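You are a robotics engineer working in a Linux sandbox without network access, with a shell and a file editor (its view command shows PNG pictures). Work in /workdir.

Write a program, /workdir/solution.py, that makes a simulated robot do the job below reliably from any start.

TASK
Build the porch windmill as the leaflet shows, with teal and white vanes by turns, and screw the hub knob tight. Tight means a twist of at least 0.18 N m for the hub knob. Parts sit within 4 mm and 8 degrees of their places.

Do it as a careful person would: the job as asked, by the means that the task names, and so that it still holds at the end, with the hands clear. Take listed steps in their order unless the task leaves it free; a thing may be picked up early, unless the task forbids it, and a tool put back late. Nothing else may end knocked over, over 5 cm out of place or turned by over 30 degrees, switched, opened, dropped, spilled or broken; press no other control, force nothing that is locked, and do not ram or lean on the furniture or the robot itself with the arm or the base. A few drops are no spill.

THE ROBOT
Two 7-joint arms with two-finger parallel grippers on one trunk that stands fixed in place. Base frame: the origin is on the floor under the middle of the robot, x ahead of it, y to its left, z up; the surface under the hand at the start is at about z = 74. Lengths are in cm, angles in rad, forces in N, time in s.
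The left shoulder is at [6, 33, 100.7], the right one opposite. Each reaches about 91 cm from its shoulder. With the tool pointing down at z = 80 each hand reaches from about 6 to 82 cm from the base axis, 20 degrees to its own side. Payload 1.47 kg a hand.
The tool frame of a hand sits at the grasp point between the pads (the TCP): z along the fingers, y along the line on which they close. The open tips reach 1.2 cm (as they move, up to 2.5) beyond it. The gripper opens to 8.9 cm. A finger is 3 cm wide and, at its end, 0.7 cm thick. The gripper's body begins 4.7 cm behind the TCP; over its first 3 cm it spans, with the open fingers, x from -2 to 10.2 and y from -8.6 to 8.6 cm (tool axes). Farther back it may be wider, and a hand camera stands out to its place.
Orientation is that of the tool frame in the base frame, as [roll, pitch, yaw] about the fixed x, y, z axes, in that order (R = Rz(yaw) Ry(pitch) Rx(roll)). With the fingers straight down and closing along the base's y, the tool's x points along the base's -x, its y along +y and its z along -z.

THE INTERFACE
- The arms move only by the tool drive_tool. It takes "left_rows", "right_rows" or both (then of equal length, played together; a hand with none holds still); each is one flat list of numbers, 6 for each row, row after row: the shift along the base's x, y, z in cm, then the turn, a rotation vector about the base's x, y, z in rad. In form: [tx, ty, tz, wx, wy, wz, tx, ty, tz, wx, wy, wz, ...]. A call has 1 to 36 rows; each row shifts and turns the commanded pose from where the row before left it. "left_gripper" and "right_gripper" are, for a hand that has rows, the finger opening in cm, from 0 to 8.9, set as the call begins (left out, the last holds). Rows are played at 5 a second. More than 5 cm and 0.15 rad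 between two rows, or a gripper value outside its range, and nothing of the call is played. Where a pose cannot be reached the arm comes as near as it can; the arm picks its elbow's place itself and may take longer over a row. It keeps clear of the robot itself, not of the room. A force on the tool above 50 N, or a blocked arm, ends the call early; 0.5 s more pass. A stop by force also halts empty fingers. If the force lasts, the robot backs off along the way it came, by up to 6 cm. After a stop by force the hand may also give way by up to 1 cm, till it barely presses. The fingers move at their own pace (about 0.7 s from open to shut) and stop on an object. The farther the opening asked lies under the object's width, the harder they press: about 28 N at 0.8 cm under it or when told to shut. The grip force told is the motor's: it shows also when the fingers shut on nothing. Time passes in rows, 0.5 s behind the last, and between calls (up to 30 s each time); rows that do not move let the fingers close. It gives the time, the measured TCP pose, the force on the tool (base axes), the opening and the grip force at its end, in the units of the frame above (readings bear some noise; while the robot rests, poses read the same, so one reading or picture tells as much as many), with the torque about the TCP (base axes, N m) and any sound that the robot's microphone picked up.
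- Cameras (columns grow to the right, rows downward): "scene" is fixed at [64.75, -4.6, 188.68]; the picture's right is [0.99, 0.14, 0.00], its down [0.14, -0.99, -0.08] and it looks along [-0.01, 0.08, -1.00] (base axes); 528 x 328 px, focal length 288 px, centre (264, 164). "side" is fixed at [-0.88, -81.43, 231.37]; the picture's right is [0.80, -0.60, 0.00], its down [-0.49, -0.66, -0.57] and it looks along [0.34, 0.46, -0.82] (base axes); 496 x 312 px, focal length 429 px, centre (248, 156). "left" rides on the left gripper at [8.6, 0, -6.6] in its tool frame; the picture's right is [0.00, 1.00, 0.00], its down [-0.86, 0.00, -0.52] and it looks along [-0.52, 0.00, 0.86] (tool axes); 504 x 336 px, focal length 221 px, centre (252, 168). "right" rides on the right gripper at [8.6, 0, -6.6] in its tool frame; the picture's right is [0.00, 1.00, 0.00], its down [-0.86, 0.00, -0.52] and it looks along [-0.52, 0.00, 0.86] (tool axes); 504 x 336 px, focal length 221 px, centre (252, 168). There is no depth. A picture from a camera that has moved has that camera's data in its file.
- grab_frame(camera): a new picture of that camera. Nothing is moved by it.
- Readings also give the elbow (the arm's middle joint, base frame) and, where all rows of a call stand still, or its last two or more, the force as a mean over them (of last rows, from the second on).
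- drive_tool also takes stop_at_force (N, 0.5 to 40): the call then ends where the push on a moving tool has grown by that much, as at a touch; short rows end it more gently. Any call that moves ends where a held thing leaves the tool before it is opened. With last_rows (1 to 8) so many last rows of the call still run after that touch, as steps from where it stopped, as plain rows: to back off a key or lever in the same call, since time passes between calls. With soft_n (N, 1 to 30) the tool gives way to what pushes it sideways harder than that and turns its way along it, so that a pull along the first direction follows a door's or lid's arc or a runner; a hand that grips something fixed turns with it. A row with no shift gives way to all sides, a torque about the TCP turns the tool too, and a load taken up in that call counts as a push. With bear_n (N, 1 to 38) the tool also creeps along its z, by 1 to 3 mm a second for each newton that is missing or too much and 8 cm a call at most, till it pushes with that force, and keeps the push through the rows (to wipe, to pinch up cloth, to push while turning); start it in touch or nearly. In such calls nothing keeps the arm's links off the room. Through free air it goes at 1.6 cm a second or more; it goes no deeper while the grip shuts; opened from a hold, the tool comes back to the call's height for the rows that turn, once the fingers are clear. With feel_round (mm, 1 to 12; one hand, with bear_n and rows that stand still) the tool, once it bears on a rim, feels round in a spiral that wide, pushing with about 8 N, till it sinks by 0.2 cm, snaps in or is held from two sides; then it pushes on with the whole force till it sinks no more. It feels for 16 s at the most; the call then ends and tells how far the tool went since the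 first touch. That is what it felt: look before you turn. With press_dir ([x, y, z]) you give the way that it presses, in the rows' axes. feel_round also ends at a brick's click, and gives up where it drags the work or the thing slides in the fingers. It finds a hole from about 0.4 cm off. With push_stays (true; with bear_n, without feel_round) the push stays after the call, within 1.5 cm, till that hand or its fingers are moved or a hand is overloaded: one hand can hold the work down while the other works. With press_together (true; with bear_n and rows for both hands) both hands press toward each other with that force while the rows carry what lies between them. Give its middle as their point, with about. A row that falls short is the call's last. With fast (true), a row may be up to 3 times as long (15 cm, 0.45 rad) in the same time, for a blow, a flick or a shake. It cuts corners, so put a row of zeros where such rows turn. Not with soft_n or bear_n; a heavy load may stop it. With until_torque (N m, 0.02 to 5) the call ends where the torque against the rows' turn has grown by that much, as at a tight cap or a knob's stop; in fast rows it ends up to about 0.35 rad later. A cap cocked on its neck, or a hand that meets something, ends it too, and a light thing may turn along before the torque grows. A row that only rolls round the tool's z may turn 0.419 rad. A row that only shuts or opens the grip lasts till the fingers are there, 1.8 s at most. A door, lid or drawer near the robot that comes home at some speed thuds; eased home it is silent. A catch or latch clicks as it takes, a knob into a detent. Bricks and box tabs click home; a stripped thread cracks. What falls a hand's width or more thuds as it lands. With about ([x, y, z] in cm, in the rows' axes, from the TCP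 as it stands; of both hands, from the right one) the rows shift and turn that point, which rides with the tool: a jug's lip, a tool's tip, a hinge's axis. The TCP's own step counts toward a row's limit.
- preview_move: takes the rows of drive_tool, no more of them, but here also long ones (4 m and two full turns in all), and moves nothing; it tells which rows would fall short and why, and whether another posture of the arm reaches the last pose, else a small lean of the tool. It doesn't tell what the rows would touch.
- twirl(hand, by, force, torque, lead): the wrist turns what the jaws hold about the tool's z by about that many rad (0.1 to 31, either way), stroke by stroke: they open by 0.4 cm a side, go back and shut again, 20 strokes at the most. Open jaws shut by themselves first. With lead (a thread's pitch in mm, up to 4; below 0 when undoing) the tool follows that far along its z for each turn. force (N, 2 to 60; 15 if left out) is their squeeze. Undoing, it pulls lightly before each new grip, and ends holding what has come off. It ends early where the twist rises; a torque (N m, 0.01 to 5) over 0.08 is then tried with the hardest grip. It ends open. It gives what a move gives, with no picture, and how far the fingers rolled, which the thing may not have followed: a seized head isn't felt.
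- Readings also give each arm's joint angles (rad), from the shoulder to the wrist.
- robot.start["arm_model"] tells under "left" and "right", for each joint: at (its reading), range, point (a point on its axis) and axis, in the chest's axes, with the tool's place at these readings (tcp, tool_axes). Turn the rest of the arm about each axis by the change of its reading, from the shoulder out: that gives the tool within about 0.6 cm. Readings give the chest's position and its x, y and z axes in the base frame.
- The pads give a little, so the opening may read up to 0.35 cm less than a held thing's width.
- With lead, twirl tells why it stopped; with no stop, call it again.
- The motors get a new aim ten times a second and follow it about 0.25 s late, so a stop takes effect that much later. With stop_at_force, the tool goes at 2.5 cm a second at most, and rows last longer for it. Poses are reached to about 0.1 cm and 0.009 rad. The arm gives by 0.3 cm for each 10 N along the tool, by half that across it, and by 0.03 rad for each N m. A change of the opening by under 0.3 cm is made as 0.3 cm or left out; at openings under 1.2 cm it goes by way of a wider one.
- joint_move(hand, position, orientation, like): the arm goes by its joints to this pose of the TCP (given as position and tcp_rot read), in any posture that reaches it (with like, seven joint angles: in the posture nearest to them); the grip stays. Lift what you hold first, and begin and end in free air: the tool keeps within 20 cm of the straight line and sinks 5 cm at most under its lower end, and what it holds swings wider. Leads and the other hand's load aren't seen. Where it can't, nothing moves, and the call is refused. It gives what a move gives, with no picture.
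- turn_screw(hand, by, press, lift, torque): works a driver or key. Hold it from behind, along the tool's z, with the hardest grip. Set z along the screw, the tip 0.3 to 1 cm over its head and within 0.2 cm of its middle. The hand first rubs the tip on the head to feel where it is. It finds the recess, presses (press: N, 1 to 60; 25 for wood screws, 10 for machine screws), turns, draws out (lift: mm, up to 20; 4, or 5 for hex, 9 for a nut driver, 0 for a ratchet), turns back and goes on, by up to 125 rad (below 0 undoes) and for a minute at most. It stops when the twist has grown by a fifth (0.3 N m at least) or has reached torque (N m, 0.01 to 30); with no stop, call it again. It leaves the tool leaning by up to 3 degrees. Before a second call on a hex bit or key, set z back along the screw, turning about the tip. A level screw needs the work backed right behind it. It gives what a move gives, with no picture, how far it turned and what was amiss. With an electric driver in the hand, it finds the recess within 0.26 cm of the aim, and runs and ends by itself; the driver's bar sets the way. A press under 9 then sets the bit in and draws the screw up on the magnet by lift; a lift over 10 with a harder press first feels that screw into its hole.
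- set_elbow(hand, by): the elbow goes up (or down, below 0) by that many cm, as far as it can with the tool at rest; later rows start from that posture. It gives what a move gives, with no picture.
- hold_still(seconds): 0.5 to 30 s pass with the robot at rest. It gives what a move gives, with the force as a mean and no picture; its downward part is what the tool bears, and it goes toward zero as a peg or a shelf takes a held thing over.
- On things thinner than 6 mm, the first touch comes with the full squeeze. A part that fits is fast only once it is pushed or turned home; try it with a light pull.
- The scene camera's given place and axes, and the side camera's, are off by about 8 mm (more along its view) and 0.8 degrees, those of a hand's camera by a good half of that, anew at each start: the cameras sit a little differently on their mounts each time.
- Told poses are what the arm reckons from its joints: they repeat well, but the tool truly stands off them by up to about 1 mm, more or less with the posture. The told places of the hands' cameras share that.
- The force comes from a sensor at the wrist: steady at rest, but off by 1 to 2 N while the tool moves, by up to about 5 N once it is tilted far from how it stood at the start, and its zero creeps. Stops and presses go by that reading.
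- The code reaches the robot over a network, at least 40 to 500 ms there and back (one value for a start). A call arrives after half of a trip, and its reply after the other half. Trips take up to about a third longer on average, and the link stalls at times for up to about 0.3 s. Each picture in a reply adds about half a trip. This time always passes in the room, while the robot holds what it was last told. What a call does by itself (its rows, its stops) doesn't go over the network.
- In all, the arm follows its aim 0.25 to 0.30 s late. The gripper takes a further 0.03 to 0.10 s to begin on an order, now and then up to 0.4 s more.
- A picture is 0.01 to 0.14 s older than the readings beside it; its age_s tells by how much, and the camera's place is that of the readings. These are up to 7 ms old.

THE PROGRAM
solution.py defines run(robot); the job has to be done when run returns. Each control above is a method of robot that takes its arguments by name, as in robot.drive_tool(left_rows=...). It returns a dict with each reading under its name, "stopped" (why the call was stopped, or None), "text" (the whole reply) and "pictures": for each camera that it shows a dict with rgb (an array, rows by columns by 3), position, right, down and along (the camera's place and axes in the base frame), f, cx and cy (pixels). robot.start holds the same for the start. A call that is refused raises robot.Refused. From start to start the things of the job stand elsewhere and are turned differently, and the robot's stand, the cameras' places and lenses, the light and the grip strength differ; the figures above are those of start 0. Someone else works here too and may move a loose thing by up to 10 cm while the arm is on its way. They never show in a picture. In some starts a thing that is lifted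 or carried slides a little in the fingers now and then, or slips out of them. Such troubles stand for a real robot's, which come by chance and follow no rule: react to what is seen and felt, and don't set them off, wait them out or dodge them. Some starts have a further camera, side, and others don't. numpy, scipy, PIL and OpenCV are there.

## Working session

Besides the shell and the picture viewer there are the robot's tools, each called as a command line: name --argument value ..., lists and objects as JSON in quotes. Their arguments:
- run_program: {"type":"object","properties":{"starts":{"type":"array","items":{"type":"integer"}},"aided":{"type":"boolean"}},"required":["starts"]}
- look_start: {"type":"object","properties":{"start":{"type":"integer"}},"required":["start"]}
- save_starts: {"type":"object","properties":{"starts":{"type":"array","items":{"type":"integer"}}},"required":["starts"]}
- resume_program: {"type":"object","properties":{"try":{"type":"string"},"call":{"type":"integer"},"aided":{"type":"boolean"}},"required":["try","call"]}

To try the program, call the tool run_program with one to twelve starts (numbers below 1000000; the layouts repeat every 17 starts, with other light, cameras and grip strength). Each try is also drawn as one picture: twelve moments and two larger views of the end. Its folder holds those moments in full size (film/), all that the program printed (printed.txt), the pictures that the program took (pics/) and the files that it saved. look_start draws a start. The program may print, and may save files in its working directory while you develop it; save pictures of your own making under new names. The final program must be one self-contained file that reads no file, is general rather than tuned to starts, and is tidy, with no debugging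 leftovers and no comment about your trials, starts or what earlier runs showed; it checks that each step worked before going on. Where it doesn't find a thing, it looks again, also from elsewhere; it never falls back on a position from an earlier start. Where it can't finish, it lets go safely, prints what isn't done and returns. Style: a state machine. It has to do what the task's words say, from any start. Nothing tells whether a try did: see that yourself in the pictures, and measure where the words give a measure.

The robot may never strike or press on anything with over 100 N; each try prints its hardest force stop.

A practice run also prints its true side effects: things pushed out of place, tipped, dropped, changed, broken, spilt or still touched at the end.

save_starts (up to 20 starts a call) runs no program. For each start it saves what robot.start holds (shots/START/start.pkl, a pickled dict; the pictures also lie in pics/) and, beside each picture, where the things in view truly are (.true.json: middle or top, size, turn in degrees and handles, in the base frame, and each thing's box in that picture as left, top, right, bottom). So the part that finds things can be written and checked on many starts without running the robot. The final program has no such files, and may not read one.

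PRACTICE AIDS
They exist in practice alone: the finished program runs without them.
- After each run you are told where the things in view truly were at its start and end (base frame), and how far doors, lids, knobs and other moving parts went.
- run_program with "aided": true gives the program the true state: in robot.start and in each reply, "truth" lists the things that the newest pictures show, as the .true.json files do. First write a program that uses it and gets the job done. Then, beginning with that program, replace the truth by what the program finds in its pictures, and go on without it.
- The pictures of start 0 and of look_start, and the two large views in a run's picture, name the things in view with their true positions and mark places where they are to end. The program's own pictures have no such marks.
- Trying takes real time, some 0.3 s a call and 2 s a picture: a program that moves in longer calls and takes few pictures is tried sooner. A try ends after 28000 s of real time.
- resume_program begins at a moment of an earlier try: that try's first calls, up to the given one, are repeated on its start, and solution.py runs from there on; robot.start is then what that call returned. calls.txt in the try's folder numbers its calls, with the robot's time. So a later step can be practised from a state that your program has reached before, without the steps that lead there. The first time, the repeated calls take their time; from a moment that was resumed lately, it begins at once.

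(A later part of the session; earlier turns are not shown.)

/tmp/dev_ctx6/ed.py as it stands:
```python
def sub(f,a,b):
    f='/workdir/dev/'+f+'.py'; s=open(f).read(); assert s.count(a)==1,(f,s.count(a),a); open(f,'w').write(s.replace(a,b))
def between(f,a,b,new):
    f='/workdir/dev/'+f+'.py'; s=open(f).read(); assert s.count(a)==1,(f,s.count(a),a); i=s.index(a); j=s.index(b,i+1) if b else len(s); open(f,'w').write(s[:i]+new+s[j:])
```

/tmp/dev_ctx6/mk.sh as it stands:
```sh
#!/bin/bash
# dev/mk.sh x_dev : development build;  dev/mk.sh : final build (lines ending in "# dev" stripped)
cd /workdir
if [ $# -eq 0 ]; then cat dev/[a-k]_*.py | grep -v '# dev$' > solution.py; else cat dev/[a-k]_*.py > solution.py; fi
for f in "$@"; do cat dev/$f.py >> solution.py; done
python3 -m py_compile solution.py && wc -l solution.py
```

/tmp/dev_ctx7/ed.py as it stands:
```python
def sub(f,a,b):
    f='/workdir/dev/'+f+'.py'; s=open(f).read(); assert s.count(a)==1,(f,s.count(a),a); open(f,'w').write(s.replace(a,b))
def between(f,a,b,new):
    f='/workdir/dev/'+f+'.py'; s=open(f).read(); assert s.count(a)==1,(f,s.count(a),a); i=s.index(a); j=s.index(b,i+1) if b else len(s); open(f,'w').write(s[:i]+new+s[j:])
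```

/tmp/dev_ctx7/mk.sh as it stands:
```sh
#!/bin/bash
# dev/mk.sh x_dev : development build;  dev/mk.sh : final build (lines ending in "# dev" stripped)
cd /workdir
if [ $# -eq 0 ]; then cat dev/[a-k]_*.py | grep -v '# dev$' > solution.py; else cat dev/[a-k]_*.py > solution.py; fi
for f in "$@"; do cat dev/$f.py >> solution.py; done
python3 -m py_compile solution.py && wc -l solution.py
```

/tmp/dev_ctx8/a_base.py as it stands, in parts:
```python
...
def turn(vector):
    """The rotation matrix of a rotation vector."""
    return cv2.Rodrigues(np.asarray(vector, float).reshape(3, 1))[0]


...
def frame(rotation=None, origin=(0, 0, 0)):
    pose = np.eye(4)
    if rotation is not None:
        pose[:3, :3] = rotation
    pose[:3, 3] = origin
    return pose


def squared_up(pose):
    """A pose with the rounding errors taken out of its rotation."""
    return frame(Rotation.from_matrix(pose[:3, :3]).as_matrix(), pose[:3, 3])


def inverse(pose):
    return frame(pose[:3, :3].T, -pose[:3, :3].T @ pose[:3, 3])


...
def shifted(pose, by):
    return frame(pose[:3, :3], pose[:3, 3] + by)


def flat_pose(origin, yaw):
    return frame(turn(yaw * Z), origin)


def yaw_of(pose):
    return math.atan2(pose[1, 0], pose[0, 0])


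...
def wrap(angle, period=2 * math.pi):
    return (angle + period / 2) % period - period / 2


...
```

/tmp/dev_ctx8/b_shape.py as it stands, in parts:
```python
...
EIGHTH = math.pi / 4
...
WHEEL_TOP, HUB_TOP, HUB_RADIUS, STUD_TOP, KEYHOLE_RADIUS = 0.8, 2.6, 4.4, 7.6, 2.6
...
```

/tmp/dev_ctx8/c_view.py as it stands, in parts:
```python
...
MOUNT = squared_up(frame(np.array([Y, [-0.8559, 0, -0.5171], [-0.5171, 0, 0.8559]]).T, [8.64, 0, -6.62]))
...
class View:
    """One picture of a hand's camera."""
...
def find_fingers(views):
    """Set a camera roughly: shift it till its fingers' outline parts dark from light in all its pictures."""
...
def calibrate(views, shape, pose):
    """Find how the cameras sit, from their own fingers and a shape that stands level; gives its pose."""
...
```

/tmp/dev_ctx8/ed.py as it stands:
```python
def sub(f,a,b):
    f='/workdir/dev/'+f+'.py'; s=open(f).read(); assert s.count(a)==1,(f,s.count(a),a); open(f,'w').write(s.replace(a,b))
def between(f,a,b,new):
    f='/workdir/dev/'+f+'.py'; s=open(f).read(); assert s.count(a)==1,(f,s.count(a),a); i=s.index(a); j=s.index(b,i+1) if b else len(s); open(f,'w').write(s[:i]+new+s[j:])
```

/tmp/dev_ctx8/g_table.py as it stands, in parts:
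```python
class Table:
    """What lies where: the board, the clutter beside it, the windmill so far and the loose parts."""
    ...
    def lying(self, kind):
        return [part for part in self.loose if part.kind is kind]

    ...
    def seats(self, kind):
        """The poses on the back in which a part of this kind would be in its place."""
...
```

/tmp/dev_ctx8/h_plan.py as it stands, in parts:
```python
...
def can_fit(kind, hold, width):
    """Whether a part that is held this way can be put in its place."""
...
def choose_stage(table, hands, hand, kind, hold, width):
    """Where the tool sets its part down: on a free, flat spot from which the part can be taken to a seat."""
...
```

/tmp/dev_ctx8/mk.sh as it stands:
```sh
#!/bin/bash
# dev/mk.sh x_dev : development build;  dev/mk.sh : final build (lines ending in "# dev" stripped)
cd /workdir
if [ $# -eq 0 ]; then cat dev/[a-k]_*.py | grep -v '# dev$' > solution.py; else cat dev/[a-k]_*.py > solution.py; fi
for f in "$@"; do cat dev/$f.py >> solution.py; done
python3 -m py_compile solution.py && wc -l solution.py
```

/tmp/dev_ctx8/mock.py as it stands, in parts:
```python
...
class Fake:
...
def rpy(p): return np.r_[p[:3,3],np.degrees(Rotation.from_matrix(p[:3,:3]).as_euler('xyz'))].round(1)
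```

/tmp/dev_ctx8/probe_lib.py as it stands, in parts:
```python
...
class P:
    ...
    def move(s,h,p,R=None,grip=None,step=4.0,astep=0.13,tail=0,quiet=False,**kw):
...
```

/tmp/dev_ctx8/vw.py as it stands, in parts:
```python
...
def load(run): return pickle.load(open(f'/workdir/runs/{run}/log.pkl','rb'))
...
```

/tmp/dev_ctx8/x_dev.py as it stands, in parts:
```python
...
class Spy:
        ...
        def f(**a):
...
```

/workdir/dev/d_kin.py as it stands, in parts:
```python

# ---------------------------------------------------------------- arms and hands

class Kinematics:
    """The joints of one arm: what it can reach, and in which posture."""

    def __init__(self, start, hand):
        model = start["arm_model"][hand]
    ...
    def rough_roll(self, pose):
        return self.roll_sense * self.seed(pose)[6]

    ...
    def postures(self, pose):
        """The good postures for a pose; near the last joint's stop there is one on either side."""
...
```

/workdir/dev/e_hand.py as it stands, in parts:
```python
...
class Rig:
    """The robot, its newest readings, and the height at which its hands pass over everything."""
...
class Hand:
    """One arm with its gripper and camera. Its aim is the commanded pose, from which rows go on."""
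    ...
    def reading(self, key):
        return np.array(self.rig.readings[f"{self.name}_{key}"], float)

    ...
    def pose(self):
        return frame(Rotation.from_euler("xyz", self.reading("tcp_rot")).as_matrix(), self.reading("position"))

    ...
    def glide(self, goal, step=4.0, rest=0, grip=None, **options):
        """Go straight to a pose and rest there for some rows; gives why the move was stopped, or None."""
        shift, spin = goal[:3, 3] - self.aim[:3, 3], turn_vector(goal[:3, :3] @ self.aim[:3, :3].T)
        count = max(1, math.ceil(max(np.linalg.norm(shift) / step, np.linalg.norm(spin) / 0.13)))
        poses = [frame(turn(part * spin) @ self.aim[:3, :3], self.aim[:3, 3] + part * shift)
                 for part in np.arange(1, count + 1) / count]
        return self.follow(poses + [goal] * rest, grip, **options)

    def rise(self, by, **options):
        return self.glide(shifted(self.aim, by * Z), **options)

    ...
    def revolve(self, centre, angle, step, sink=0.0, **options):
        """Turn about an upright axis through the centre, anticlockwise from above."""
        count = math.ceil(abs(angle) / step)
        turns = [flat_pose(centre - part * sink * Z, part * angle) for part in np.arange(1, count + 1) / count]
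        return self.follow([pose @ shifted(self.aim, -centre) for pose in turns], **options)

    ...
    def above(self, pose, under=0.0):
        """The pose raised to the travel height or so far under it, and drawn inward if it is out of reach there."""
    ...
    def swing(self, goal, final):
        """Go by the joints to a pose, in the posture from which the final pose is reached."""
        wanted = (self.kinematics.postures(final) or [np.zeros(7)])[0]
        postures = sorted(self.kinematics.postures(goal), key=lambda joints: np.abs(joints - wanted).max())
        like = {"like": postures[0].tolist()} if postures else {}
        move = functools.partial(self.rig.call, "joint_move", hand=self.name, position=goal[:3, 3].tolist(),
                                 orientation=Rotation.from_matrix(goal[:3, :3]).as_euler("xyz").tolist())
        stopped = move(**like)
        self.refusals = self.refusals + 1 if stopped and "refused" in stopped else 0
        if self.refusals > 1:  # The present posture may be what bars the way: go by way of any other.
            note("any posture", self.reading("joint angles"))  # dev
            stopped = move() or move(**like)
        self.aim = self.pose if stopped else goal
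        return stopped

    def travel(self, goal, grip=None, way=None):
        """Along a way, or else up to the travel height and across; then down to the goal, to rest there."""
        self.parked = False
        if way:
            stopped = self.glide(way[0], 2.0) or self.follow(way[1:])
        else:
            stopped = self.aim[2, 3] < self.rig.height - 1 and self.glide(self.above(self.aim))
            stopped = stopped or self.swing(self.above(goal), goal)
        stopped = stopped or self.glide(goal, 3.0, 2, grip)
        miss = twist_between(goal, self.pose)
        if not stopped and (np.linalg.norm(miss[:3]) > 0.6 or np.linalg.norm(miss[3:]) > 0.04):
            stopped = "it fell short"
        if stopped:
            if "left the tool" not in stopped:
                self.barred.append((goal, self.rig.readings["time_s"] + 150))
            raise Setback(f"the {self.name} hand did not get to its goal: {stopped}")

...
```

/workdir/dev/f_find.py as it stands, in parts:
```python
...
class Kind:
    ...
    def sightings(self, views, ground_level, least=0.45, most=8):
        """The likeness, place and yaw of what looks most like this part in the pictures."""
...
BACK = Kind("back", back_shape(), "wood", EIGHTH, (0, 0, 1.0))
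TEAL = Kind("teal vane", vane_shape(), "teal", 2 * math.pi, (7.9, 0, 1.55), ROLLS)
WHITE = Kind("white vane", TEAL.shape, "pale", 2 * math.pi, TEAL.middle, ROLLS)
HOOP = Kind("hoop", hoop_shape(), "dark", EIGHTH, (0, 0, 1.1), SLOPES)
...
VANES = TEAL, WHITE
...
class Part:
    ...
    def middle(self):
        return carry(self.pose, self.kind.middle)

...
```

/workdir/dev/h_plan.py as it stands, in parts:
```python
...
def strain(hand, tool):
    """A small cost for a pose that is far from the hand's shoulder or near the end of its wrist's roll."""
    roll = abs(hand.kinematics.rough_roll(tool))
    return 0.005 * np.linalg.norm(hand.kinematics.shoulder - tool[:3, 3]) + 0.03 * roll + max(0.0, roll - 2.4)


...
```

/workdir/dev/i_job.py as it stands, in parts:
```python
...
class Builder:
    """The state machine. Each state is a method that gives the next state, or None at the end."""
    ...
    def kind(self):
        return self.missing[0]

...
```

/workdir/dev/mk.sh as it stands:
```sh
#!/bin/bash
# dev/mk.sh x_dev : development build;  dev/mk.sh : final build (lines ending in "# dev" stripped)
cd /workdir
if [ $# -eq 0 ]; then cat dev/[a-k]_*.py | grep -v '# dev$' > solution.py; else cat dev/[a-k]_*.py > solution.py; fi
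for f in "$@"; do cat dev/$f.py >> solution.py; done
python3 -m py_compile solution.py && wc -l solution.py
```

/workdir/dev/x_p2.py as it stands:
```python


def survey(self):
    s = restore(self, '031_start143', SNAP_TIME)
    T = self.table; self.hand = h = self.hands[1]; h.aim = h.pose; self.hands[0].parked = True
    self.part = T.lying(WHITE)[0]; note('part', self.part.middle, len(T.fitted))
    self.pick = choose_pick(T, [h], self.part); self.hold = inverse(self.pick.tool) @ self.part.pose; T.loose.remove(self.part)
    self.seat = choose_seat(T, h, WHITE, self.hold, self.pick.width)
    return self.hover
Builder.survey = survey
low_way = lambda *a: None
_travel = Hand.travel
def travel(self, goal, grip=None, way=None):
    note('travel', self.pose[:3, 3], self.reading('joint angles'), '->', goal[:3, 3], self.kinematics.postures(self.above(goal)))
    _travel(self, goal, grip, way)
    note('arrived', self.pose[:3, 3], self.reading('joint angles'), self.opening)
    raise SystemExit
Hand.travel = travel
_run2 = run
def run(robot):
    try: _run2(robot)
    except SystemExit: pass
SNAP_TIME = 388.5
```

```bash
cd /workdir && python3 - <<'EOF'
s=open('dev/x_p2.py').read()
s=s.replace("    return self.hover\n","    h.glide(h.above(h.aim)); h.rise(6); h.revolve(h.aim[:3, 3], 1.8, 0.13)\n    return self.hover\n")
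open('dev/x_p2.py','w').write(s)
EOF
dev/mk.sh x_dev x_resume x_p2
```

```text
2141 solution.py
```

resume_program --try "035_start211" --call 297 --aided false

```text
start 211: the program ran to its end; ended at 493 s after 7 calls; force stops 0; side effects: windmill vane is still touched; picture: runs/045_start211/film.png
truly, at the start (base frame, cm): windmill back middle [62.7, -7.0, 78.7], turned -89.0 degrees; windmill vane middle [54.3, 12.8, 76.3], turned 1.0 degrees; windmill vane middle [70.3, 13.2, 76.3], turned 1.0 degrees; windmill vane middle [54.0, 22.5, 76.3], turned 1.0 degrees; windmill vane middle [70.0, 22.9, 76.3], turned 1.0 degrees; windmill vane middle [53.8, 32.2, 76.3], turned 1.0 degrees; windmill vane middle [72.3, 36.0, 76.3], turned 133.0 degrees; windmill vane middle [51.0, -32.1, 76.3], turned -16.0 degrees; windmill vane middle [45.4, -46.4, 76.1], turned 140.0 degrees; spoked hoop middle [69.5, -31.9, 76.1], turned -89.0 degrees; hub disc middle [78.3, -47.7, 75.4], turned -138.0 degrees; barn star middle [66.8, -51.0, 75.4], turned -56.0 degrees; hub knob middle [60.2, -58.2, 75.3], turned -90.0 degrees; project board middle [62.7, -7.0, 74.4], turned -89.0 degrees
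truly, at the end (base frame, cm): windmill back middle [62.7, -7.0, 78.7], turned -89.0 degrees; windmill vane middle [54.7, -7.2, 77.1], turned -178.0 degrees; windmill vane middle [56.8, -1.4, 77.1], turned 137.0 degrees; windmill vane middle [57.1, -12.8, 77.1], turned -133.0 degrees; windmill vane middle [62.9, -15.0, 77.1], turned -89.0 degrees; windmill vane middle [62.5, 1.1, 77.1], turned 91.0 degrees; windmill vane middle [70.8, -6.8, 77.1], turned 2.0 degrees; windmill vane middle [68.2, -1.2, 77.1], turned 47.0 degrees; windmill vane middle [39.7, -15.9, 79.3], turned -120.0 degrees; spoked hoop middle [69.5, -31.9, 76.1], turned -89.0 degrees; hub disc middle [78.3, -47.7, 75.4], turned -138.0 degrees; barn star middle [66.8, -51.0, 75.4], turned -56.0 degrees; hub knob middle [60.2, -58.2, 75.3], turned -90.0 degrees; project board middle [62.7, -7.0, 74.4], turned -89.0 degrees
setback: the right hand did not get to its goal: joint_move was refused: it found no way there; nothing moved
```

```bash
cd /workdir && cat runs/045_start211/out.txt | cut -c1-260
```

```text
== survey 477.4
part [ 43.55 -44.83  75.8 ] 7
== hover 485.9
way None
travel [ 47.01 -48.28  96.5 ] [ 1.37 -0.21 -1.77  1.98  0.04  1.3   1.62] -> [ 66.37 -10.48  86.71] [array([ 0.36,  0.66,  0.  ,  1.29, -0.  ,  1.19,  1.12])]
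SETBACK the right hand did not get to its goal: joint_move was refused: it found no way there; nothing moved 
== recover 485.9
== stage 487.4
way None
travel [ 46.96 -48.28  99.49] [ 1.33 -0.15 -1.75  1.92  0.1   1.39  1.58] -> [ 41.18 -13.37  81.24] [array([ 0.51, -0.14, -0.  ,  2.38, -0.  ,  0.9 ,  2.6 ])]
arrived [ 41.16 -13.37  81.25] [0.5  0.05 0.01 2.48 0.   0.61 2.6 ] 1.28
cpu 0.89
```

```bash
cd /workdir && cat > /tmp/r211b.py <<'EOF'
exec(open('/workdir/dev/mock.py').read())
import json
from PIL import Image
B=Builder(Fake(pickle.load(open('/workdir/shots/7/start.pkl','rb'))))
files=sorted(glob.glob('/workdir/runs/035_start211/pics/*.json'))
files=[f for f in files if not os.path.basename(f).startswith('000')]
cams={h.name:h.camera for h in B.hands}
def view(f,opening=8.88):
    j=json.load(open(f)); j['rgb']=np.array(Image.open(f[:-4]+'png').convert('RGB'))
    tool=squared_up(frame(np.array([j['right'],j['down'],j['along']]).T,j['position']))@inverse(MOUNT)
    name='left' if 'left' in f else 'right'
    v=View(j,cams[name],opening,tool[:3,3]); v.hand=name; return v
V=[view(f) for f in files[:10]]; n=8
for h in cams: find_fingers([v for v in V[:n] if v.hand==h])
_,spot,yaw=next(BACK.sightings(V[:n],75.0,0.2,1))
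back=calibrate(V[:n],BACK.shape,flat_pose([*spot[:2],75.0],wrap(yaw,EIGHTH))); back=calibrate(V,BACK.shape,back)
T=B.table=Table(V[:n],flat_pose(back[:3,3],wrap(yaw_of(back),EIGHTH))); B.rig.height=T.level+STUD_TOP+8
print([(p.kind.name,p.middle.round(0).tolist()) for p in T.loose])
part=min(T.lying(WHITE),key=lambda p:np.linalg.norm(p.middle[:2]-[44,-45]))
T.loose=[p for p in T.loose if p.kind not in VANES]
for k in range(4): T.fitted.append(Part(TEAL,T.seats(TEAL)[0]))
for k in range(3): T.fitted.append(Part(WHITE,T.seats(WHITE)[0]))
h=B.hands[1]; grip=view(files[-2],2.9).tool; hold=inverse(grip)@part.pose
print(rpy(grip),rpy(hold),can_fit(WHITE,hold,1.27))
G=[]
for k in range(10):
    h.aim=shifted(grip,[0,0,15+3*k])
    tool=choose_stage(T,B.hands,h,WHITE,hold,1.27); goal=shifted(tool,4*Z); h.barred.append((goal,1e9)); G.append(goal)
    print(rpy(goal),h.kinematics.postures(goal)[:1],h.kinematics.postures(h.above(goal)))
pickle.dump(G,open('/workdir/tmp/G.pkl','wb'))
EOF
python3 /tmp/r211b.py
```

```text
[('white vane', [53.0, -33.0, 76.0]), ('teal vane', [71.0, 38.0, 76.0]), ('disc', [78.0, -48.0, 76.0]), ('teal vane', [57.0, 13.0, 76.0]), ('teal vane', [72.0, 23.0, 76.0]), ('white vane', [56.0, 23.0, 76.0]), ('teal vane', [56.0, 32.0, 76.0]), ('white vane', [73.0, 13.0, 76.0]), ('white vane', [44.0, -45.0, 76.0]), ('star', [67.0, -51.0, 76.0]), ('knob', [60.0, -58.0, 75.0]), ('hoop', [70.0, -32.0, 76.0])]
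[ 47.  -48.3  78.7 168.6  13.9 139.9] [  -2.6    0.     3.4 -179.2   -0.1    0.1] True
[  41.2   -8.9   81.4  179.2   -0.1 -120. ] [array([0.591, 0.12 , 0.004, 2.389, 0.02 , 0.64 , 2.674])] [array([ 0.592, -0.06 ,  0.002,  2.296,  0.016,  0.914,  2.679])]
[ 35.9  -8.9  81.4 179.2  -0.1 -60. ] [array([0.679, 0.004, 0.   , 2.535, 0.002, 0.617, 1.726])] [array([ 0.679, -0.194,  0.   ,  2.434,  0.001,  0.916,  1.726])]
[ 35.8 -18.1  81.4 179.2  -0.1  60. ] [array([ 0.471, -0.168, -0.002,  2.733, -0.022,  0.568, -0.559])] [array([ 0.472, -0.397, -0.   ,  2.62 , -0.015,  0.909, -0.566])]
[ 38.4 -18.8  81.4 179.2  -0.1  90. ] [array([ 0.415, -0.104, -0.001,  2.667, -0.009,  0.564, -1.149])] [array([ 0.415, -0.323, -0.001,  2.56 , -0.006,  0.891, -1.152])]
[ 41.1 -18.1  81.4 179.2  -0.1 120. ] [array([ 0.399, -0.021,  0.001,  2.574,  0.006,  0.575, -1.699])] [array([ 0.399, -0.227,  0.   ,  2.473,  0.004,  0.881, -1.698])]
[ 38.6  -9.7  81.4 179.2  -0.1 -90. ] [array([0.617, 0.05 , 0.002, 2.479, 0.012, 0.626, 2.18 ])] [array([ 0.617, -0.141,  0.001,  2.381,  0.009,  0.914,  2.183])]
[  41.2  -14.9   81.4  179.2   -0.1 -120. ] [array([0.466, 0.034, 0.003, 2.499, 0.02 , 0.617, 2.549])] [array([ 0.467, -0.16 ,  0.002,  2.401,  0.015,  0.909,  2.554])]
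[ 38.6 -14.2  81.4 179.2  -0.1 -90. ] [array([ 0.52 , -0.021,  0.001,  2.565,  0.011,  0.611,  2.084])] [array([ 0.52 , -0.223,  0.001,  2.463,  0.008,  0.915,  2.087])]
[ 35.9 -14.9  81.4 179.2  -0.1 -60. ] [array([ 0.546, -0.101, -0.   ,  2.655, -0.002,  0.602,  1.595])] [array([ 0.546, -0.315, -0.   ,  2.547, -0.001,  0.925,  1.595])]
[ 35.8 -24.1  81.4 179.2  -0.1  60. ] [array([ 0.296, -0.247, -0.   ,  2.809, -0.018,  0.568, -0.736])] [array([ 0.298, -0.487, -0.   ,  2.689, -0.012,  0.929, -0.742])]
```

```bash
cd /workdir && cat > dev/x_p1.py <<'EOF'


import pickle
np.set_printoptions(precision=2, suppress=True, linewidth=250)
def note(*a): print(*a)
def run(robot):
    rig = Rig(robot); h = Hand(rig, 'right'); rig.height = 75 + STUD_TOP + 8
    def show(name, s=None): print(name, s, rig.readings['time_s'], h.pose[:3, 3], h.reading('joint angles'), h.reading('elbow'), h.opening)
    show('start'); h.refusals = 1
    for goal in pickle.load(open('/workdir/tmp/G.pkl', 'rb')):
        try:
            h.travel(goal); show('there'); break
        except Setback as e:
            show('setback', e); h.aim = h.pose; h.rise(3.0, step=1.0)
EOF
dev/mk.sh x_p1
```

```text
2057 solution.py
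```

resume_program --try "035_start211" --call 299 --aided false

```text
start 211: the program ran to its end; ended at 506 s after 20 calls; force stops 0; side effects: windmill vane is still touched; picture: runs/046_start211/film.png
truly, at the start (base frame, cm): windmill back middle [62.7, -7.0, 78.7], turned -89.0 degrees; windmill vane middle [54.3, 12.8, 76.3], turned 1.0 degrees; windmill vane middle [70.3, 13.2, 76.3], turned 1.0 degrees; windmill vane middle [54.0, 22.5, 76.3], turned 1.0 degrees; windmill vane middle [70.0, 22.9, 76.3], turned 1.0 degrees; windmill vane middle [53.8, 32.2, 76.3], turned 1.0 degrees; windmill vane middle [72.3, 36.0, 76.3], turned 133.0 degrees; windmill vane middle [51.0, -32.1, 76.3], turned -16.0 degrees; windmill vane middle [45.4, -46.4, 76.1], turned 140.0 degrees; spoked hoop middle [69.5, -31.9, 76.1], turned -89.0 degrees; hub disc middle [78.3, -47.7, 75.4], turned -138.0 degrees; barn star middle [66.8, -51.0, 75.4], turned -56.0 degrees; hub knob middle [60.2, -58.2, 75.3], turned -90.0 degrees; project board middle [62.7, -7.0, 74.4], turned -89.0 degrees
truly, at the end (base frame, cm): windmill back middle [62.7, -7.0, 78.7], turned -89.0 degrees; windmill vane middle [54.7, -7.2, 77.1], turned -178.0 degrees; windmill vane middle [56.8, -1.4, 77.1], turned 137.0 degrees; windmill vane middle [57.1, -12.8, 77.1], turned -133.0 degrees; windmill vane middle [62.9, -15.0, 77.1], turned -89.0 degrees; windmill vane middle [62.5, 1.1, 77.1], turned 91.0 degrees; windmill vane middle [70.8, -6.8, 77.1], turned 2.0 degrees; windmill vane middle [68.2, -1.2, 77.1], turned 47.0 degrees; windmill vane middle [39.6, -15.6, 79.2], turned 120.0 degrees; spoked hoop middle [69.5, -31.9, 76.1], turned -89.0 degrees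; hub disc middle [78.3, -47.7, 75.4], turned -138.0 degrees; barn star middle [66.8, -51.0, 75.4], turned -56.0 degrees; hub knob middle [60.2, -58.2, 75.3], turned -90.0 degrees; project board middle [62.7, -7.0, 74.4], turned -89.0 degrees
start None 482.3 [ 46.95 -48.26  93.54] [ 1.41  0.75 -1.96  2.41  1.05  1.04  2.68] [ 13.81 -15.49 123.5 ] 1.28
any posture [ 1.41  0.75 -1.96  2.41  1.05  1.04  2.68]
setback the right hand did not get to its goal: joint_move was refused: it found no way there; nothing moved 484.9 [41.29 -9.08 90.6 ] [ 2.1   0.87 -1.75  2.22  0.9   1.3   2.01] [ -0.61 -11.6  120.29] 1.28
any posture [ 2.13  0.86 -1.82  2.18  0.85  1.36  2.03]
setback the right hand did not get to its goal: joint_move was refused: it found no way there; nothing moved 489.4 [35.97 -8.86 90.57] [ 2.42  0.73 -1.89  2.38  0.75  1.18  1.13] [ -4.59 -17.22 123.6 ] 1.28
any posture [ 2.45  0.75 -1.97  2.33  0.71  1.26  1.14]
setback the right hand did not get to its goal: joint_move was refused: it found no way there; nothing moved 494.2 [ 35.77 -18.02  90.6 ] [ 2.81  0.55 -2.38  2.6   0.43  0.99 -0.93] [ -4.2  -25.69 127.7 ] 1.28
any posture [ 2.75  0.63 -2.36  2.54  0.47  1.11 -0.98]
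setback the right hand did not get to its goal: joint_move was refused: it found no way there; nothing moved 497.2 [ 38.41 -18.82  90.53] [ 2.7   0.48 -2.32  2.55  0.42  0.96 -1.5 ] [ -1.6 -25.1 128.4] 1.28
any posture [ 2.68  0.54 -2.34  2.48  0.43  1.08 -1.51]
there None 505.9 [ 41.03 -18.2   81.31] [ 0.39 -0.02  0.01  2.58  0.01  0.57 -1.7 ] [ 10.2  -31.19 130.1 ] 1.28
```

```bash
cd /workdir && python3 - <<'EOF'
import sys
sys.path.insert(0,'dev')
from ed import sub
sub('e_hand','''        if self.refusals > 1:  # The present posture may be what bars the way: go by way of any other.
            note("any posture", self.reading("joint angles"))  # dev
            stopped = move() or move(**like)
''','''        if self.refusals > 1:  # The present posture may bar the way to that one; any with a high elbow will do.
            note("any posture", self.reading("joint angles"))  # dev
            stopped = move()
            if not stopped and self.reading("elbow")[2] < self.kinematics.shoulder[2] + 10:
                stopped = move(**like)
''')
sub('e_hand','''        """Along a way, or else up to the travel height and across; then down to the goal, to rest there."""
''','''        """Along a way, or else up, easing the wrist off its stop, and across; then down to the goal, to rest there."""
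''')
sub('e_hand','''            stopped = self.aim[2, 3] < self.rig.height - 1 and self.glide(self.above(self.aim))
''','''            unwind = turn((self.roll - np.clip(self.roll, -EASY_ROLL, EASY_ROLL)) * Z)
            lifted = self.above(frame(unwind @ self.aim[:3, :3], self.aim[:3, 3]))
            stopped = self.aim[2, 3] < self.rig.height - 1 and self.glide(lifted)
''')
sub('d_kin','''# ---------------------------------------------------------------- arms and hands

''','''# ---------------------------------------------------------------- arms and hands

EASY_ROLL = 2.4


''')
sub('h_plan','''    """A small cost for a pose that is far from the hand's shoulder or near the end of its wrist's roll."""
    roll = abs(hand.kinematics.rough_roll(tool))
    return 0.005 * np.linalg.norm(hand.kinematics.shoulder - tool[:3, 3]) + 0.03 * roll + max(0.0, roll - 2.4)
''','''    """A cost for a pose that is far from the hand's shoulder or near the end of its wrist's roll."""
    roll, distance = abs(hand.kinematics.rough_roll(tool)), np.linalg.norm(hand.kinematics.shoulder - tool[:3, 3])
    return 0.005 * distance + 0.03 * roll + min(3.0, 8 * max(0.0, roll - EASY_ROLL))
''')
EOF
cat > dev/x_flip.py <<'EOF'


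_shank = shank_grasps
def shank_grasps(pose):
    for g in _shank(pose):
        yield g._replace(cost=g.cost + 3.0 * (g.tool[:3, 0] @ pose[:3, 0] > 0))
_verify = Builder.select
def select(self):
    return self.withdraw if self.kind is HOOP else _verify(self)
Builder.select = select
EOF
dev/mk.sh x_dev x_flip
```

```text
2118 solution.py
```

run_program --starts '[211,124,210,217]' --aided true

```text
start 211: the program ran to its end; ended at 557 s after 362 calls; force stops 0; side effects: none; picture: runs/047_start211/film.png
truly, at the start (base frame, cm): windmill back middle [62.7, -7.0, 78.7], turned -89.0 degrees; windmill vane middle [54.3, 12.8, 76.3], turned 1.0 degrees; windmill vane middle [70.3, 13.2, 76.3], turned 1.0 degrees; windmill vane middle [54.0, 22.5, 76.3], turned 1.0 degrees; windmill vane middle [70.0, 22.9, 76.3], turned 1.0 degrees; windmill vane middle [53.8, 32.2, 76.3], turned 1.0 degrees; windmill vane middle [72.3, 36.0, 76.3], turned 133.0 degrees; windmill vane middle [51.0, -32.1, 76.3], turned -16.0 degrees; windmill vane middle [45.4, -46.4, 76.1], turned 140.0 degrees; spoked hoop middle [69.5, -31.9, 76.1], turned -89.0 degrees; hub disc middle [78.3, -47.7, 75.4], turned -138.0 degrees; barn star middle [66.8, -51.0, 75.4], turned -56.0 degrees; hub knob middle [60.2, -58.2, 75.3], turned -90.0 degrees; project board middle [62.7, -7.0, 74.4], turned -89.0 degrees
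truly, at the end (base frame, cm): windmill back middle [62.7, -7.0, 78.7], turned -89.0 degrees; windmill vane middle [62.9, -15.1, 77.1], turned -89.0 degrees; windmill vane middle [56.8, -1.5, 77.1], turned 137.0 degrees; windmill vane middle [68.6, -12.6, 77.1], turned -44.0 degrees; windmill vane middle [62.6, 1.0, 77.1], turned 91.0 degrees; windmill vane middle [70.8, -6.8, 77.1], turned 1.0 degrees; windmill vane middle [54.7, -7.2, 77.1], turned -179.0 degrees; windmill vane middle [68.3, -1.2, 77.1], turned 46.0 degrees; windmill vane middle [57.2, -12.8, 77.1], turned -134.0 degrees; spoked hoop middle [69.5, -31.9, 76.1], turned -89.0 degrees; hub disc middle [78.3, -47.7, 75.4], turned -138.0 degrees; barn star middle [66.8, -51.0, 75.4], turned -56.0 degrees; hub knob middle [60.2, -58.2, 75.3], turned -90.0 degrees; yellow t-shirt middle [56.7, -67.9, 77.4], its own corners (two of the hem, then the upper outer ends) [[66.4, -64.7, 74.3], [57.2, -64.4, 74.1], [49.8, -60.7, 74.4], [60.1, -77.4, 74.1]], the middle of its top edge [47.2, -72.0, 75.1], 23% lying open
not fitted: hoop, disc, star, knob; the hub knob is not known to be tight

start 124: the program ran to its end; ended at 464 s after 319 calls; force stops 0; side effects: none; picture: runs/047_start124/film.png
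truly, at the start (base frame, cm): windmill back middle [66.8, 1.7, 78.7], turned -89.0 degrees; windmill vane middle [58.4, 21.5, 76.3], turned 1.0 degrees; windmill vane middle [74.4, 21.8, 76.3], turned 1.0 degrees; windmill vane middle [58.2, 31.2, 76.3], turned 1.0 degrees; windmill vane middle [74.2, 31.5, 76.3], turned 1.0 degrees; windmill vane middle [58.0, 40.9, 76.3], turned 1.0 degrees; windmill vane middle [80.8, 45.8, 76.3], turned -36.0 degrees; windmill vane middle [55.2, -20.1, 76.3], turned -89.0 degrees; windmill vane middle [48.2, -39.0, 75.9], turned 161.0 degrees; spoked hoop middle [73.5, -23.2, 76.1], turned -89.0 degrees; hub disc middle [82.4, -42.6, 75.3], turned -71.0 degrees; barn star middle [71.2, -39.7, 75.3], turned -178.0 degrees; hub knob middle [63.5, -40.1, 76.0], turned -51.0 degrees; project board middle [66.8, 1.7, 74.4], turned -89.0 degrees
truly, at the end (base frame, cm): windmill back middle [66.7, 1.7, 78.7], turned -89.0 degrees; windmill vane middle [66.8, -6.3, 77.1], turned -89.0 degrees; windmill vane middle [72.5, -3.8, 77.1], turned -43.0 degrees; windmill vane middle [72.3, 7.5, 77.1], turned 47.0 degrees; windmill vane middle [66.5, 9.8, 77.1], turned 92.0 degrees; windmill vane middle [74.8, 1.9, 77.1], turned 1.0 degrees; windmill vane middle [58.6, 1.6, 77.1], turned -179.0 degrees; windmill vane middle [60.9, 7.4, 77.1], turned 135.0 degrees; windmill vane middle [61.1, -4.1, 77.1], turned -133.0 degrees; spoked hoop middle [73.5, -23.2, 76.1], turned -89.0 degrees; hub disc middle [82.4, -42.6, 75.3], turned -71.0 degrees; barn star middle [71.2, -39.7, 75.3], turned -178.0 degrees; hub knob middle [63.5, -40.1, 76.0], turned -51.0 degrees; yellow t-shirt middle [61.7, -57.9, 77.4], its own corners (two of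 the hem, then the upper outer ends) [[71.4, -54.7, 74.3], [62.1, -54.4, 74.1], [54.8, -50.7, 74.4], [65.1, -67.4, 74.1]], the middle of its top edge [52.2, -62.0, 75.1], 23% lying open
not fitted: hoop, disc, star, knob; the hub knob is not known to be tight

start 210: the program ran to its end; ended at 481 s after 296 calls; force stops 0; side effects: none; picture: runs/047_start210/film.png
truly, at the start (base frame, cm): windmill back middle [63.0, 7.0, 78.7], turned -90.0 degrees; windmill vane middle [55.0, 27.0, 76.3], turned 0.0 degrees; windmill vane middle [71.0, 27.0, 76.3], turned 0.0 degrees; windmill vane middle [55.0, 36.7, 76.3], turned 0.0 degrees; windmill vane middle [71.0, 36.7, 76.3], turned 0.0 degrees; windmill vane middle [55.0, 46.4, 76.3], turned 0.0 degrees; windmill vane middle [71.0, 46.4, 76.3], turned 0.0 degrees; windmill vane middle [51.0, -14.5, 76.3], turned -90.0 degrees; windmill vane middle [50.6, -29.1, 76.3], turned 121.0 degrees; spoked hoop middle [69.2, -18.0, 76.1], turned -90.0 degrees; hub disc middle [79.5, -37.2, 75.3], turned 163.0 degrees; barn star middle [65.3, -35.0, 75.3], turned -2.0 degrees; hub knob middle [59.0, -31.5, 76.0], turned -90.0 degrees; project board middle [63.0, 7.0, 74.4], turned -90.0 degrees
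truly, at the end (base frame, cm): windmill back middle [63.0, 7.0, 78.7], turned -90.0 degrees; windmill vane middle [71.1, 7.0, 77.1], turned 0.0 degrees; windmill vane middle [57.3, 12.7, 77.1], turned 136.0 degrees; windmill vane middle [68.7, 12.7, 77.1], turned 45.0 degrees; windmill vane middle [63.0, 15.1, 77.1], turned 90.0 degrees; windmill vane middle [63.0, -1.0, 77.1], turned -90.0 degrees; windmill vane middle [54.9, 7.0, 77.1], turned -179.0 degrees; windmill vane middle [68.7, 1.3, 77.1], turned -45.0 degrees; windmill vane middle [57.3, 1.3, 77.1], turned -135.0 degrees; spoked hoop middle [69.2, -18.0, 76.1], turned -90.0 degrees; hub disc middle [79.5, -37.2, 75.3], turned 163.0 degrees; barn star middle [65.3, -35.0, 75.3], turned -2.0 degrees; hub knob middle [59.0, -31.5, 76.0], turned -90.0 degrees; yellow t-shirt middle [56.7, -52.9, 77.4], its own corners (two of the hem, then the upper outer ends) [[66.4, -49.7, 74.3], [57.1, -49.4, 74.1], [49.8, -45.7, 74.4], [60.1, -62.4, 74.1]], the middle of its top edge [47.2, -57.0, 75.1], 23% lying open
not fitted: hoop, disc, star, knob; the hub knob is not known to be tight

start 217: the program ran to its end; ended at 745 s after 491 calls; force stops 0; side effects: none; picture: runs/047_start217/film.png
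truly, at the start (base frame, cm): windmill back middle [68.4, -7.7, 78.7], turned -90.0 degrees; windmill vane middle [60.4, 12.3, 76.3], turned 0.0 degrees; windmill vane middle [76.4, 12.3, 76.3], turned 0.0 degrees; windmill vane middle [60.5, 22.0, 76.3], turned 0.0 degrees; windmill vane middle [76.5, 22.0, 76.3], turned 0.0 degrees; windmill vane middle [53.4, 38.0, 75.5], turned -2.0 degrees; windmill vane middle [76.5, 31.7, 76.3], turned 0.0 degrees; windmill vane middle [56.3, -29.2, 76.3], turned -90.0 degrees; windmill vane middle [52.8, -42.5, 76.3], turned -34.0 degrees; spoked hoop middle [74.5, -32.7, 76.1], turned -90.0 degrees; hub disc middle [84.0, -52.7, 75.2], turned 71.0 degrees; barn star middle [72.0, -47.5, 75.3], turned -90.0 degrees; hub knob middle [63.4, -48.2, 76.0], turned -2.0 degrees; project board middle [68.4, -7.7, 74.4], turned -90.0 degrees; yellow t-shirt middle [61.7, -67.9, 77.4], its own corners (two of the hem, then the upper outer ends) [[71.4, -64.7, 74.3], [62.2, -64.4, 74.1], [54.8, -60.7, 74.4], [65.1, -77.4, 74.1]], the middle of its top edge [52.2, -72.0, 75.1], 23% lying open
truly, at the end (base frame, cm): windmill back middle [68.3, -7.7, 78.7], turned -90.0 degrees; windmill vane middle [68.2, -15.8, 77.1], turned -92.0 degrees; windmill vane middle [74.0, -2.0, 77.1], turned 45.0 degrees; windmill vane middle [62.6, -2.0, 77.1], turned 136.0 degrees; windmill vane middle [76.3, -7.7, 77.1], turned 0.0 degrees; windmill vane middle [60.2, -7.6, 77.1], turned 180.0 degrees; windmill vane middle [68.3, 0.3, 77.1], turned 90.0 degrees; windmill vane middle [62.5, -13.4, 77.1], turned -135.0 degrees; windmill vane middle [74.0, -13.5, 77.1], turned -46.0 degrees; spoked hoop middle [74.5, -32.7, 76.1], turned -90.0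 degrees; hub disc middle [84.0, -52.7, 75.2], turned 71.0 degrees; barn star middle [72.0, -47.5, 75.3], turned -90.0 degrees; hub knob middle [63.4, -48.2, 76.0], turned -2.0 degrees; yellow t-shirt middle [61.7, -67.9, 77.4], its own corners (two of the hem, then the upper outer ends) [[71.4, -64.7, 74.3], [62.2, -64.4, 74.1], [54.8, -60.7, 74.4], [65.1, -77.4, 74.1]], the middle of its top edge [52.2, -72.0, 75.1], 23% lying open
setback: the right hand did not get to its goal: stopped in row 5 (right hand): the held thing left the tool; the commanded pose is now the measured one
setback: the left hand did not get to its goal: stopped in row 22 (left hand): the held thing left the tool; the commanded pose is now the measured one
setback: the right hand did not get to its goal: stopped in row 10 (right hand): the held thing left the tool; the commanded pose is now the measured one
not fitted: hoop, disc, star, knob; the hub knob is not known to be tight
```

```bash
cd /workdir && for d in runs/047_*; do echo $d; grep "^pick\|^lowered\|^seated\|== stage\|SETB\|== press\|LOST\|way None\|any post" $d/out.txt | sed 's/change.*//; s/stopped in row.*muc/STOP/; s/(.TRUE.*//' | cut -c1-135; done
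```

```text
runs/047_start124
pick right cost 3.0 open 2.9 [ -2.11   0.    -3.46   0.   -10.    -0.  ] 
lowered above 1.27 end 1.27 [ 0.6 -0.8  0.4]  off [-0.06  0.01  1.26  0.1   0.04  0.08] 0 teal vane right
seated [-0.13  0.    0.03 -0.08 -0.28 -0.31] 0.82 
pick left cost 3.0 open 2.9 [ -2.11   0.    -3.46  -0.   -10.     0.  ] 
== stage 134.7
pick left cost 3.3 open 2.9 [  -2.55    0.     -3.32   -0.     -0.   -180.  ] 
lowered above 1.20 end 1.16 [ 0.2 -0.3  0.1]  off [ 0.04 -0.01  1.18 -0.01 -0.17  0.09] 0 teal vane left
seated [-0.04 -0.03  0.02 -0.18 -0.24  0.67] 0.9 
pick left cost 1.8 open 2.9 [-2.55  0.   -3.32  0.    0.    0.  ] 
lowered above 1.08 end 1.15 [ 0.6 -0.4 -0.1]  off [ 0.03 -0.04  1.1  -0.06 -0.08 -0.15] 0 teal vane left
seated [-0.07  0.03 -0.    0.34 -0.16 -0.45] 0.81 
pick left cost 3.8 open 2.9 [  -2.33    0.     -3.4     7.85    0.   -179.83] 
lowered above 1.13 end 1.18 [ 0.  -0.2 -0.1]  off [-0.02 -0.01  1.15 -0.1  -0.03  0.03] 0 teal vane left
seated [-0.03  0.    0.02 -0.36 -0.56  0.16] 0.92 
pick right cost 1.8 open 2.9 [-2.55  0.   -3.32  0.    0.    0.  ] 
lowered above 1.14 end 1.21 [ 0.4 -0.1 -0.3]  off [-0.01  0.02  1.15  0.09  0.1  -0.11] 0 white vane right
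seated [-0.07 -0.02  0.02 -0.08 -0.12  0.21] 0.8 
pick right cost 1.8 open 2.9 [-2.55  0.   -3.32  0.    0.    0.  ] 
lowered above 1.13 end 1.08 [ 0.9 -0.3 -0.2]  off [ 0.04 -0.05  1.16 -0.11 -0.08 -0.08] 0 white vane right
seated [-0.06  0.04  0.02 -0.   -0.09 -1.11] 0.78 
pick left cost 3.3 open 2.9 [  -2.55   -0.     -3.32    0.     -0.   -180.  ] 
lowered above 1.05 end 1.07 [0.1 0.1 0.2]  off [ 0.02 -0.04  1.03  0.03 -0.02  0.11] 0 white vane left
seated [-0.03 -0.04  0.04 -0.42 -0.53  0.43] 0.93 
pick left cost 3.9 open 2.9 [  -2.33    0.     -3.4     7.85    0.   -179.83] 
lowered above 1.15 end 1.20 [-0.3 -0.2 -0.4]  off [ 0.03  0.04  1.18 -0.18  0.07 -0.06] 0 white vane left
seated [-0.02 -0.02  0.03 -0.12 -0.52  0.61] 0.94 
runs/047_start210
pick left cost 3.3 open 2.9 [  -2.55    0.     -3.32    0.     -0.   -180.  ] 
lowered above 1.05 end 1.07 [-0.3  0.1 -0.4]  off [ 0.01  0.    1.05  0.11 -0.13 -0.12] 0 teal vane left
seated [-0.05  0.03  0.   -0.06 -0.51 -0.07] 0.92 
pick left cost 3.3 open 2.9 [  -2.55   -0.     -3.32   -0.     -0.   -180.  ] 
lowered above 1.64 end 1.11 [-0.3  0.1 -0.7] stopped in row 7 (left hand): the force on the tool 
lowered above 1.08 end 1.11 [-0.2  0.2 -0.4]  off [-0.03 -0.05  1.05 -0.06  0.08  0.13] 1 teal vane left
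seated [-0.05 -0.01  0.03  0.6  -0.13  0.07] 0.86 
pick left cost 3.3 open 2.9 [  -2.55    0.     -3.32    0.     -0.   -180.  ] 
lowered above 1.18 end 1.07 [-0.1  0.2 -0.6]  off [-0.    0.04  1.2   0.11  0.18 -0.05] 0 teal vane left
seated [-0.05  0.02  0.01  0.02  0.02  0.02] 0.91 
pick left cost 3.3 open 2.9 [  -2.55   -0.     -3.32    0.      0.   -180.  ] 
lowered above 1.12 end 1.07 [-0.4  0.  -0.4]  off [ 0.    0.04  1.14  0.08  0.16 -0.07] 0 teal vane left
seated [-0.03 -0.   -0.01  0.01 -0.03  0.34] 0.92 
pick right cost 1.8 open 2.9 [-2.55 -0.   -3.32  0.    0.    0.  ] 
lowered above 1.04 end 1.16 [0.2 0.3 0.1]  off [0.02 0.02 1.07 0.08 0.01 0.06] 0 white vane right
seated [-0.08  0.03  0.02 -0.01 -0.15 -0.22] 0.81 
pick right cost 1.8 open 2.9 [-2.55 -0.   -3.32  0.    0.    0.  ] 
lowered above 1.09 end 1.11 [ 0.1  0.1 -0.5]  off [ 0.04  0.03  1.09 -0.08 -0.1  -0.24] 0 white vane right
seated [-0.1   0.    0.03 -0.46 -0.33  0.04] 0.83 
pick left cost 3.3 open 2.9 [  -2.55    0.     -3.32   -0.     -0.   -180.  ] 
lowered above 1.07 end 1.09 [-0.5  0.1 -1. ]  off [-0.02 -0.04  1.08 -0.1  -0.05 -0.04] 0 white vane left
seated [-0.04  0.02  0.02 -0.31 -0.3  -0.52] 0.95 
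pick left cost 3.3 open 2.9 [  -2.55    0.     -3.32   -0.     -0.   -180.  ] 
lowered above 1.05 end 1.10 [-0.4  0.1 -0.9]  off [-0.03 -0.    1.05 -0.09  0.08 -0.1 ] 0 white vane left
seated [-0.04 -0.01  0.01  0.13  0.02  0.43] 0.95 
runs/047_start211
pick left cost 1.9 open 2.9 [-2.55 -0.   -3.32  0.    0.    0.  ] 
== stage 93.4
pick left cost 3.3 open 2.9 [  -2.55   -0.     -3.32    0.     -0.   -180.  ] 
lowered above 1.12 end 1.08 [-0.2 -0.3 -0.4]  off [-0.03  0.01  1.09  0.06 -0.08 -0.21] 0 teal vane left
seated [-0.05  0.02  0.01  0.09 -0.08 -0.52] 0.9 
pick left cost 1.8 open 2.9 [-2.55  0.   -3.32  0.    0.    0.  ] 
lowered above 1.10 end 1.05 [-0.2 -0.3  0. ]  off [-0.06 -0.02  1.11 -0.1  -0.01  0.04] 0 teal vane left
seated [-0.02  0.02 -0.02  0.47  0.   -0.17] 0.86 
pick right cost 1.9 open 2.9 [-2.55  0.   -3.32  0.    0.    0.  ] 
lowered above 1.65 end 1.14 [-0.4  0.5  0.1] stopped in row 8 (right hand): the force on the tool 
lowered above 1.14 end 1.14 [-0.4  0.4  0.1]  off [ 0.01 -0.    1.12 -0.09  0.   -0.12] 1 teal vane right
seated [-0.05 -0.    0.01 -0.01 -0.03 -0.24] 0.89 
pick left cost 4.3 open 2.9 [  -2.11    0.     -3.46   15.69    0.   -179.32] 
lowered above 1.20 end 1.21 [-0.1 -0.1 -0.5]  off [ 0.03 -0.03  1.23  0.15 -0.12  0.28] 0 teal vane left
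seated [-0.06 -0.   -0.01 -0.34 -0.32 -0.1 ] 0.92 
pick right cost 1.8 open 2.9 [-2.55 -0.   -3.32  0.    0.    0.  ] 
lowered above 1.08 end 1.13 [-0.3  0.4  0.2]  off [-0.05 -0.04  1.08  0.17  0.01  0.1 ] 0 white vane right
seated [-0.05  0.    0.01  0.14 -0.07 -0.31] 0.83 
pick right cost 2.5 open 2.9 [-2.33  0.   -3.4  -0.   -5.   -0.  ] 
lowered above 1.00 end 1.04 [-0.1  0.5  0.2]  off [ 0.    0.    0.98 -0.04 -0.09 -0.31] 0 white vane right
seated [-0.07  0.02  0.04 -0.43 -0.17  0.06] 0.83 
pick right cost 3.2 open 2.9 [  -2.55   -0.     -3.32   -0.     -0.   -180.  ] 
lowered above 1.24 end 1.14 [-0.4  0.4  0.2]  off [-0.02 -0.03  1.24 -0.1  -0.03 -0.09] 0 white vane right
seated [-0.03 -0.01  0.01 -0.56 -0.13 -0.54] 0.94 
pick left cost 3.4 open 2.9 [  -2.55    0.     -3.32    0.     -0.   -180.  ] 
lowered above 1.48 end 1.04 [-0.5  0.2 -0.2] stopped in row 8 (left hand): the force on the tool 
lowered above 1.61 end 1.06 [-0.3  0.1  0.1] stopped in row 8 (left hand): the force on the tool 
lowered above 1.55 end 1.06 [-0.4 -0.1  0.1] stopped in row 8 (left hand): the force on the tool 
lowered above 1.11 end 1.06 [-0.2 -0.1  0.1]  off [-0.01  0.01  1.1  -0.07  0.07  0.18] 3 white vane left
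seated [-0.01  0.05  0.03  0.23 -0.15  0.1 ] 0.95 
runs/047_start217
pick right cost 2.0 open 2.9 [-2.55  0.   -3.32  0.    0.    0.  ] 
SETBACK the right hand did not get to its goal: stopped in row 5 (right hand): the held thing left the tool; the commanded pose is now 
LOST [61.05  4.07 90.24]
pick right cost 1.9 open 2.9 [-2.55  0.   -3.32  0.    0.    0.  ] 
lowered above 1.07 end 1.09 [-0.3 -0.1 -0.3]  off [-0.02 -0.01  1.03 -0.09 -0.27  0.1 ] 0 teal vane right
seated [-0.04  0.05  0.01  0.03 -0.33 -1.54] 0.88 
pick left cost 3.3 open 2.9 [  -2.55    0.     -3.32   -0.     -0.   -180.  ] 
SETBACK the left hand did not get to its goal: stopped in row 22 (left hand): the held thing left the tool; the commanded pose is now t
LOST [60.86  0.53 90.23]
pick right cost 1.9 open 2.9 [-2.55  0.   -3.32  0.    0.    0.  ] 
lowered above 1.20 end 1.14 [-0.1 -0.1  0. ]  off [ 0.01 -0.    1.19 -0.08  0.11 -0.17] 0 teal vane right
seated [-0.03  0.02 -0.01  0.52 -0.1  -0.58] 0.86 
pick left cost 3.9 open 2.9 [  -2.66    0.     -3.31   -7.85   -0.   -179.83] 
lowered above 1.02 end 0.99 [ 0.6 -0.4 -0.5]  off [ 0.03  0.03  1.   -0.15  0.01  0.2 ] 0 teal vane left
seated [-0.03  0.01  0.06 -0.34 -0.25 -0.08] 0.89 
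pick left cost 11.4 open 2.9 [  -2.55    0.     -3.32   -0.     -0.   -180.  ] 
== stage 313.3
pick right cost 2.4 open 2.9 [-2.33  0.   -3.4   0.   -5.   -0.  ] 
SETBACK the right hand did not get to its goal: stopped in row 10 (right hand): the held thing left the tool; the commanded pose is now
LOST [58.91  5.95 90.28]
pick left cost 12.7 open 2.2 [ -2.55  -0.49  -2.92 -13.16  -0.     0.  ] 
== stage 413.2
pick right cost 3.8 open 2.9 [  -2.33   -0.     -3.4     7.85    0.   -179.83] 
lowered above 1.17 end 1.09 [-0.4 -0.3  0.3]  off [ 0.01 -0.02  1.14  0.13 -0.03  0.04] 0 teal vane right
seated [-0.06  0.02  0.    0.04 -0.4   0.08] 0.93 
pick right cost 1.8 open 2.9 [-2.55 -0.   -3.32  0.    0.    0.  ] 
lowered above 1.05 end 1.10 [-0.5 -0.1  0.1]  off [-0.02 -0.    1.06 -0.01 -0.06 -0.2 ] 0 white vane right
seated [-0.05 -0.01  0.02  0.09 -0.19 -0.31] 0.8 
pick right cost 3.3 open 2.9 [  -2.55   -0.     -3.32   -0.     -0.   -180.  ] 
lowered above 0.99 end 1.05 [-0.1 -0.5  0.2]  off [ 0.   -0.03  0.98  0.1  -0.09 -0.2 ] 0 white vane right
seated [-0.02  0.03  0.03  0.05 -0.11 -0.62] 0.95 
pick left cost 3.3 open 2.9 [  -2.55    0.     -3.32   -0.     -0.   -180.  ] 
lowered above 1.09 end 1.00 [ 0.1 -0.5  0. ]  off [0.04 0.01 1.08 0.05 0.02 0.05] 0 white vane left
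seated [-0.01 -0.03  0.05 -0.21 -0.47  0.77] 0.92 
pick left cost 11.4 open 2.9 [  -2.55   -0.     -3.32    0.      0.   -180.  ] 
== stage 634.5
pick right cost 2.4 open 2.9 [-2.33  0.   -3.4   0.   -5.   -0.  ] 
pick right cost 2.4 open 2.9 [-2.33  0.   -3.4   0.   -5.   -0.  ] 
lowered above 1.20 end 1.20 [ 0.  -0.5  0.2]  off [-0.02 -0.02  1.19 -0.04  0.09 -0.09] 0 white vane right
seated [-0.04  0.    0.05 -0.33 -0.03 -0.38] 0.84 
```

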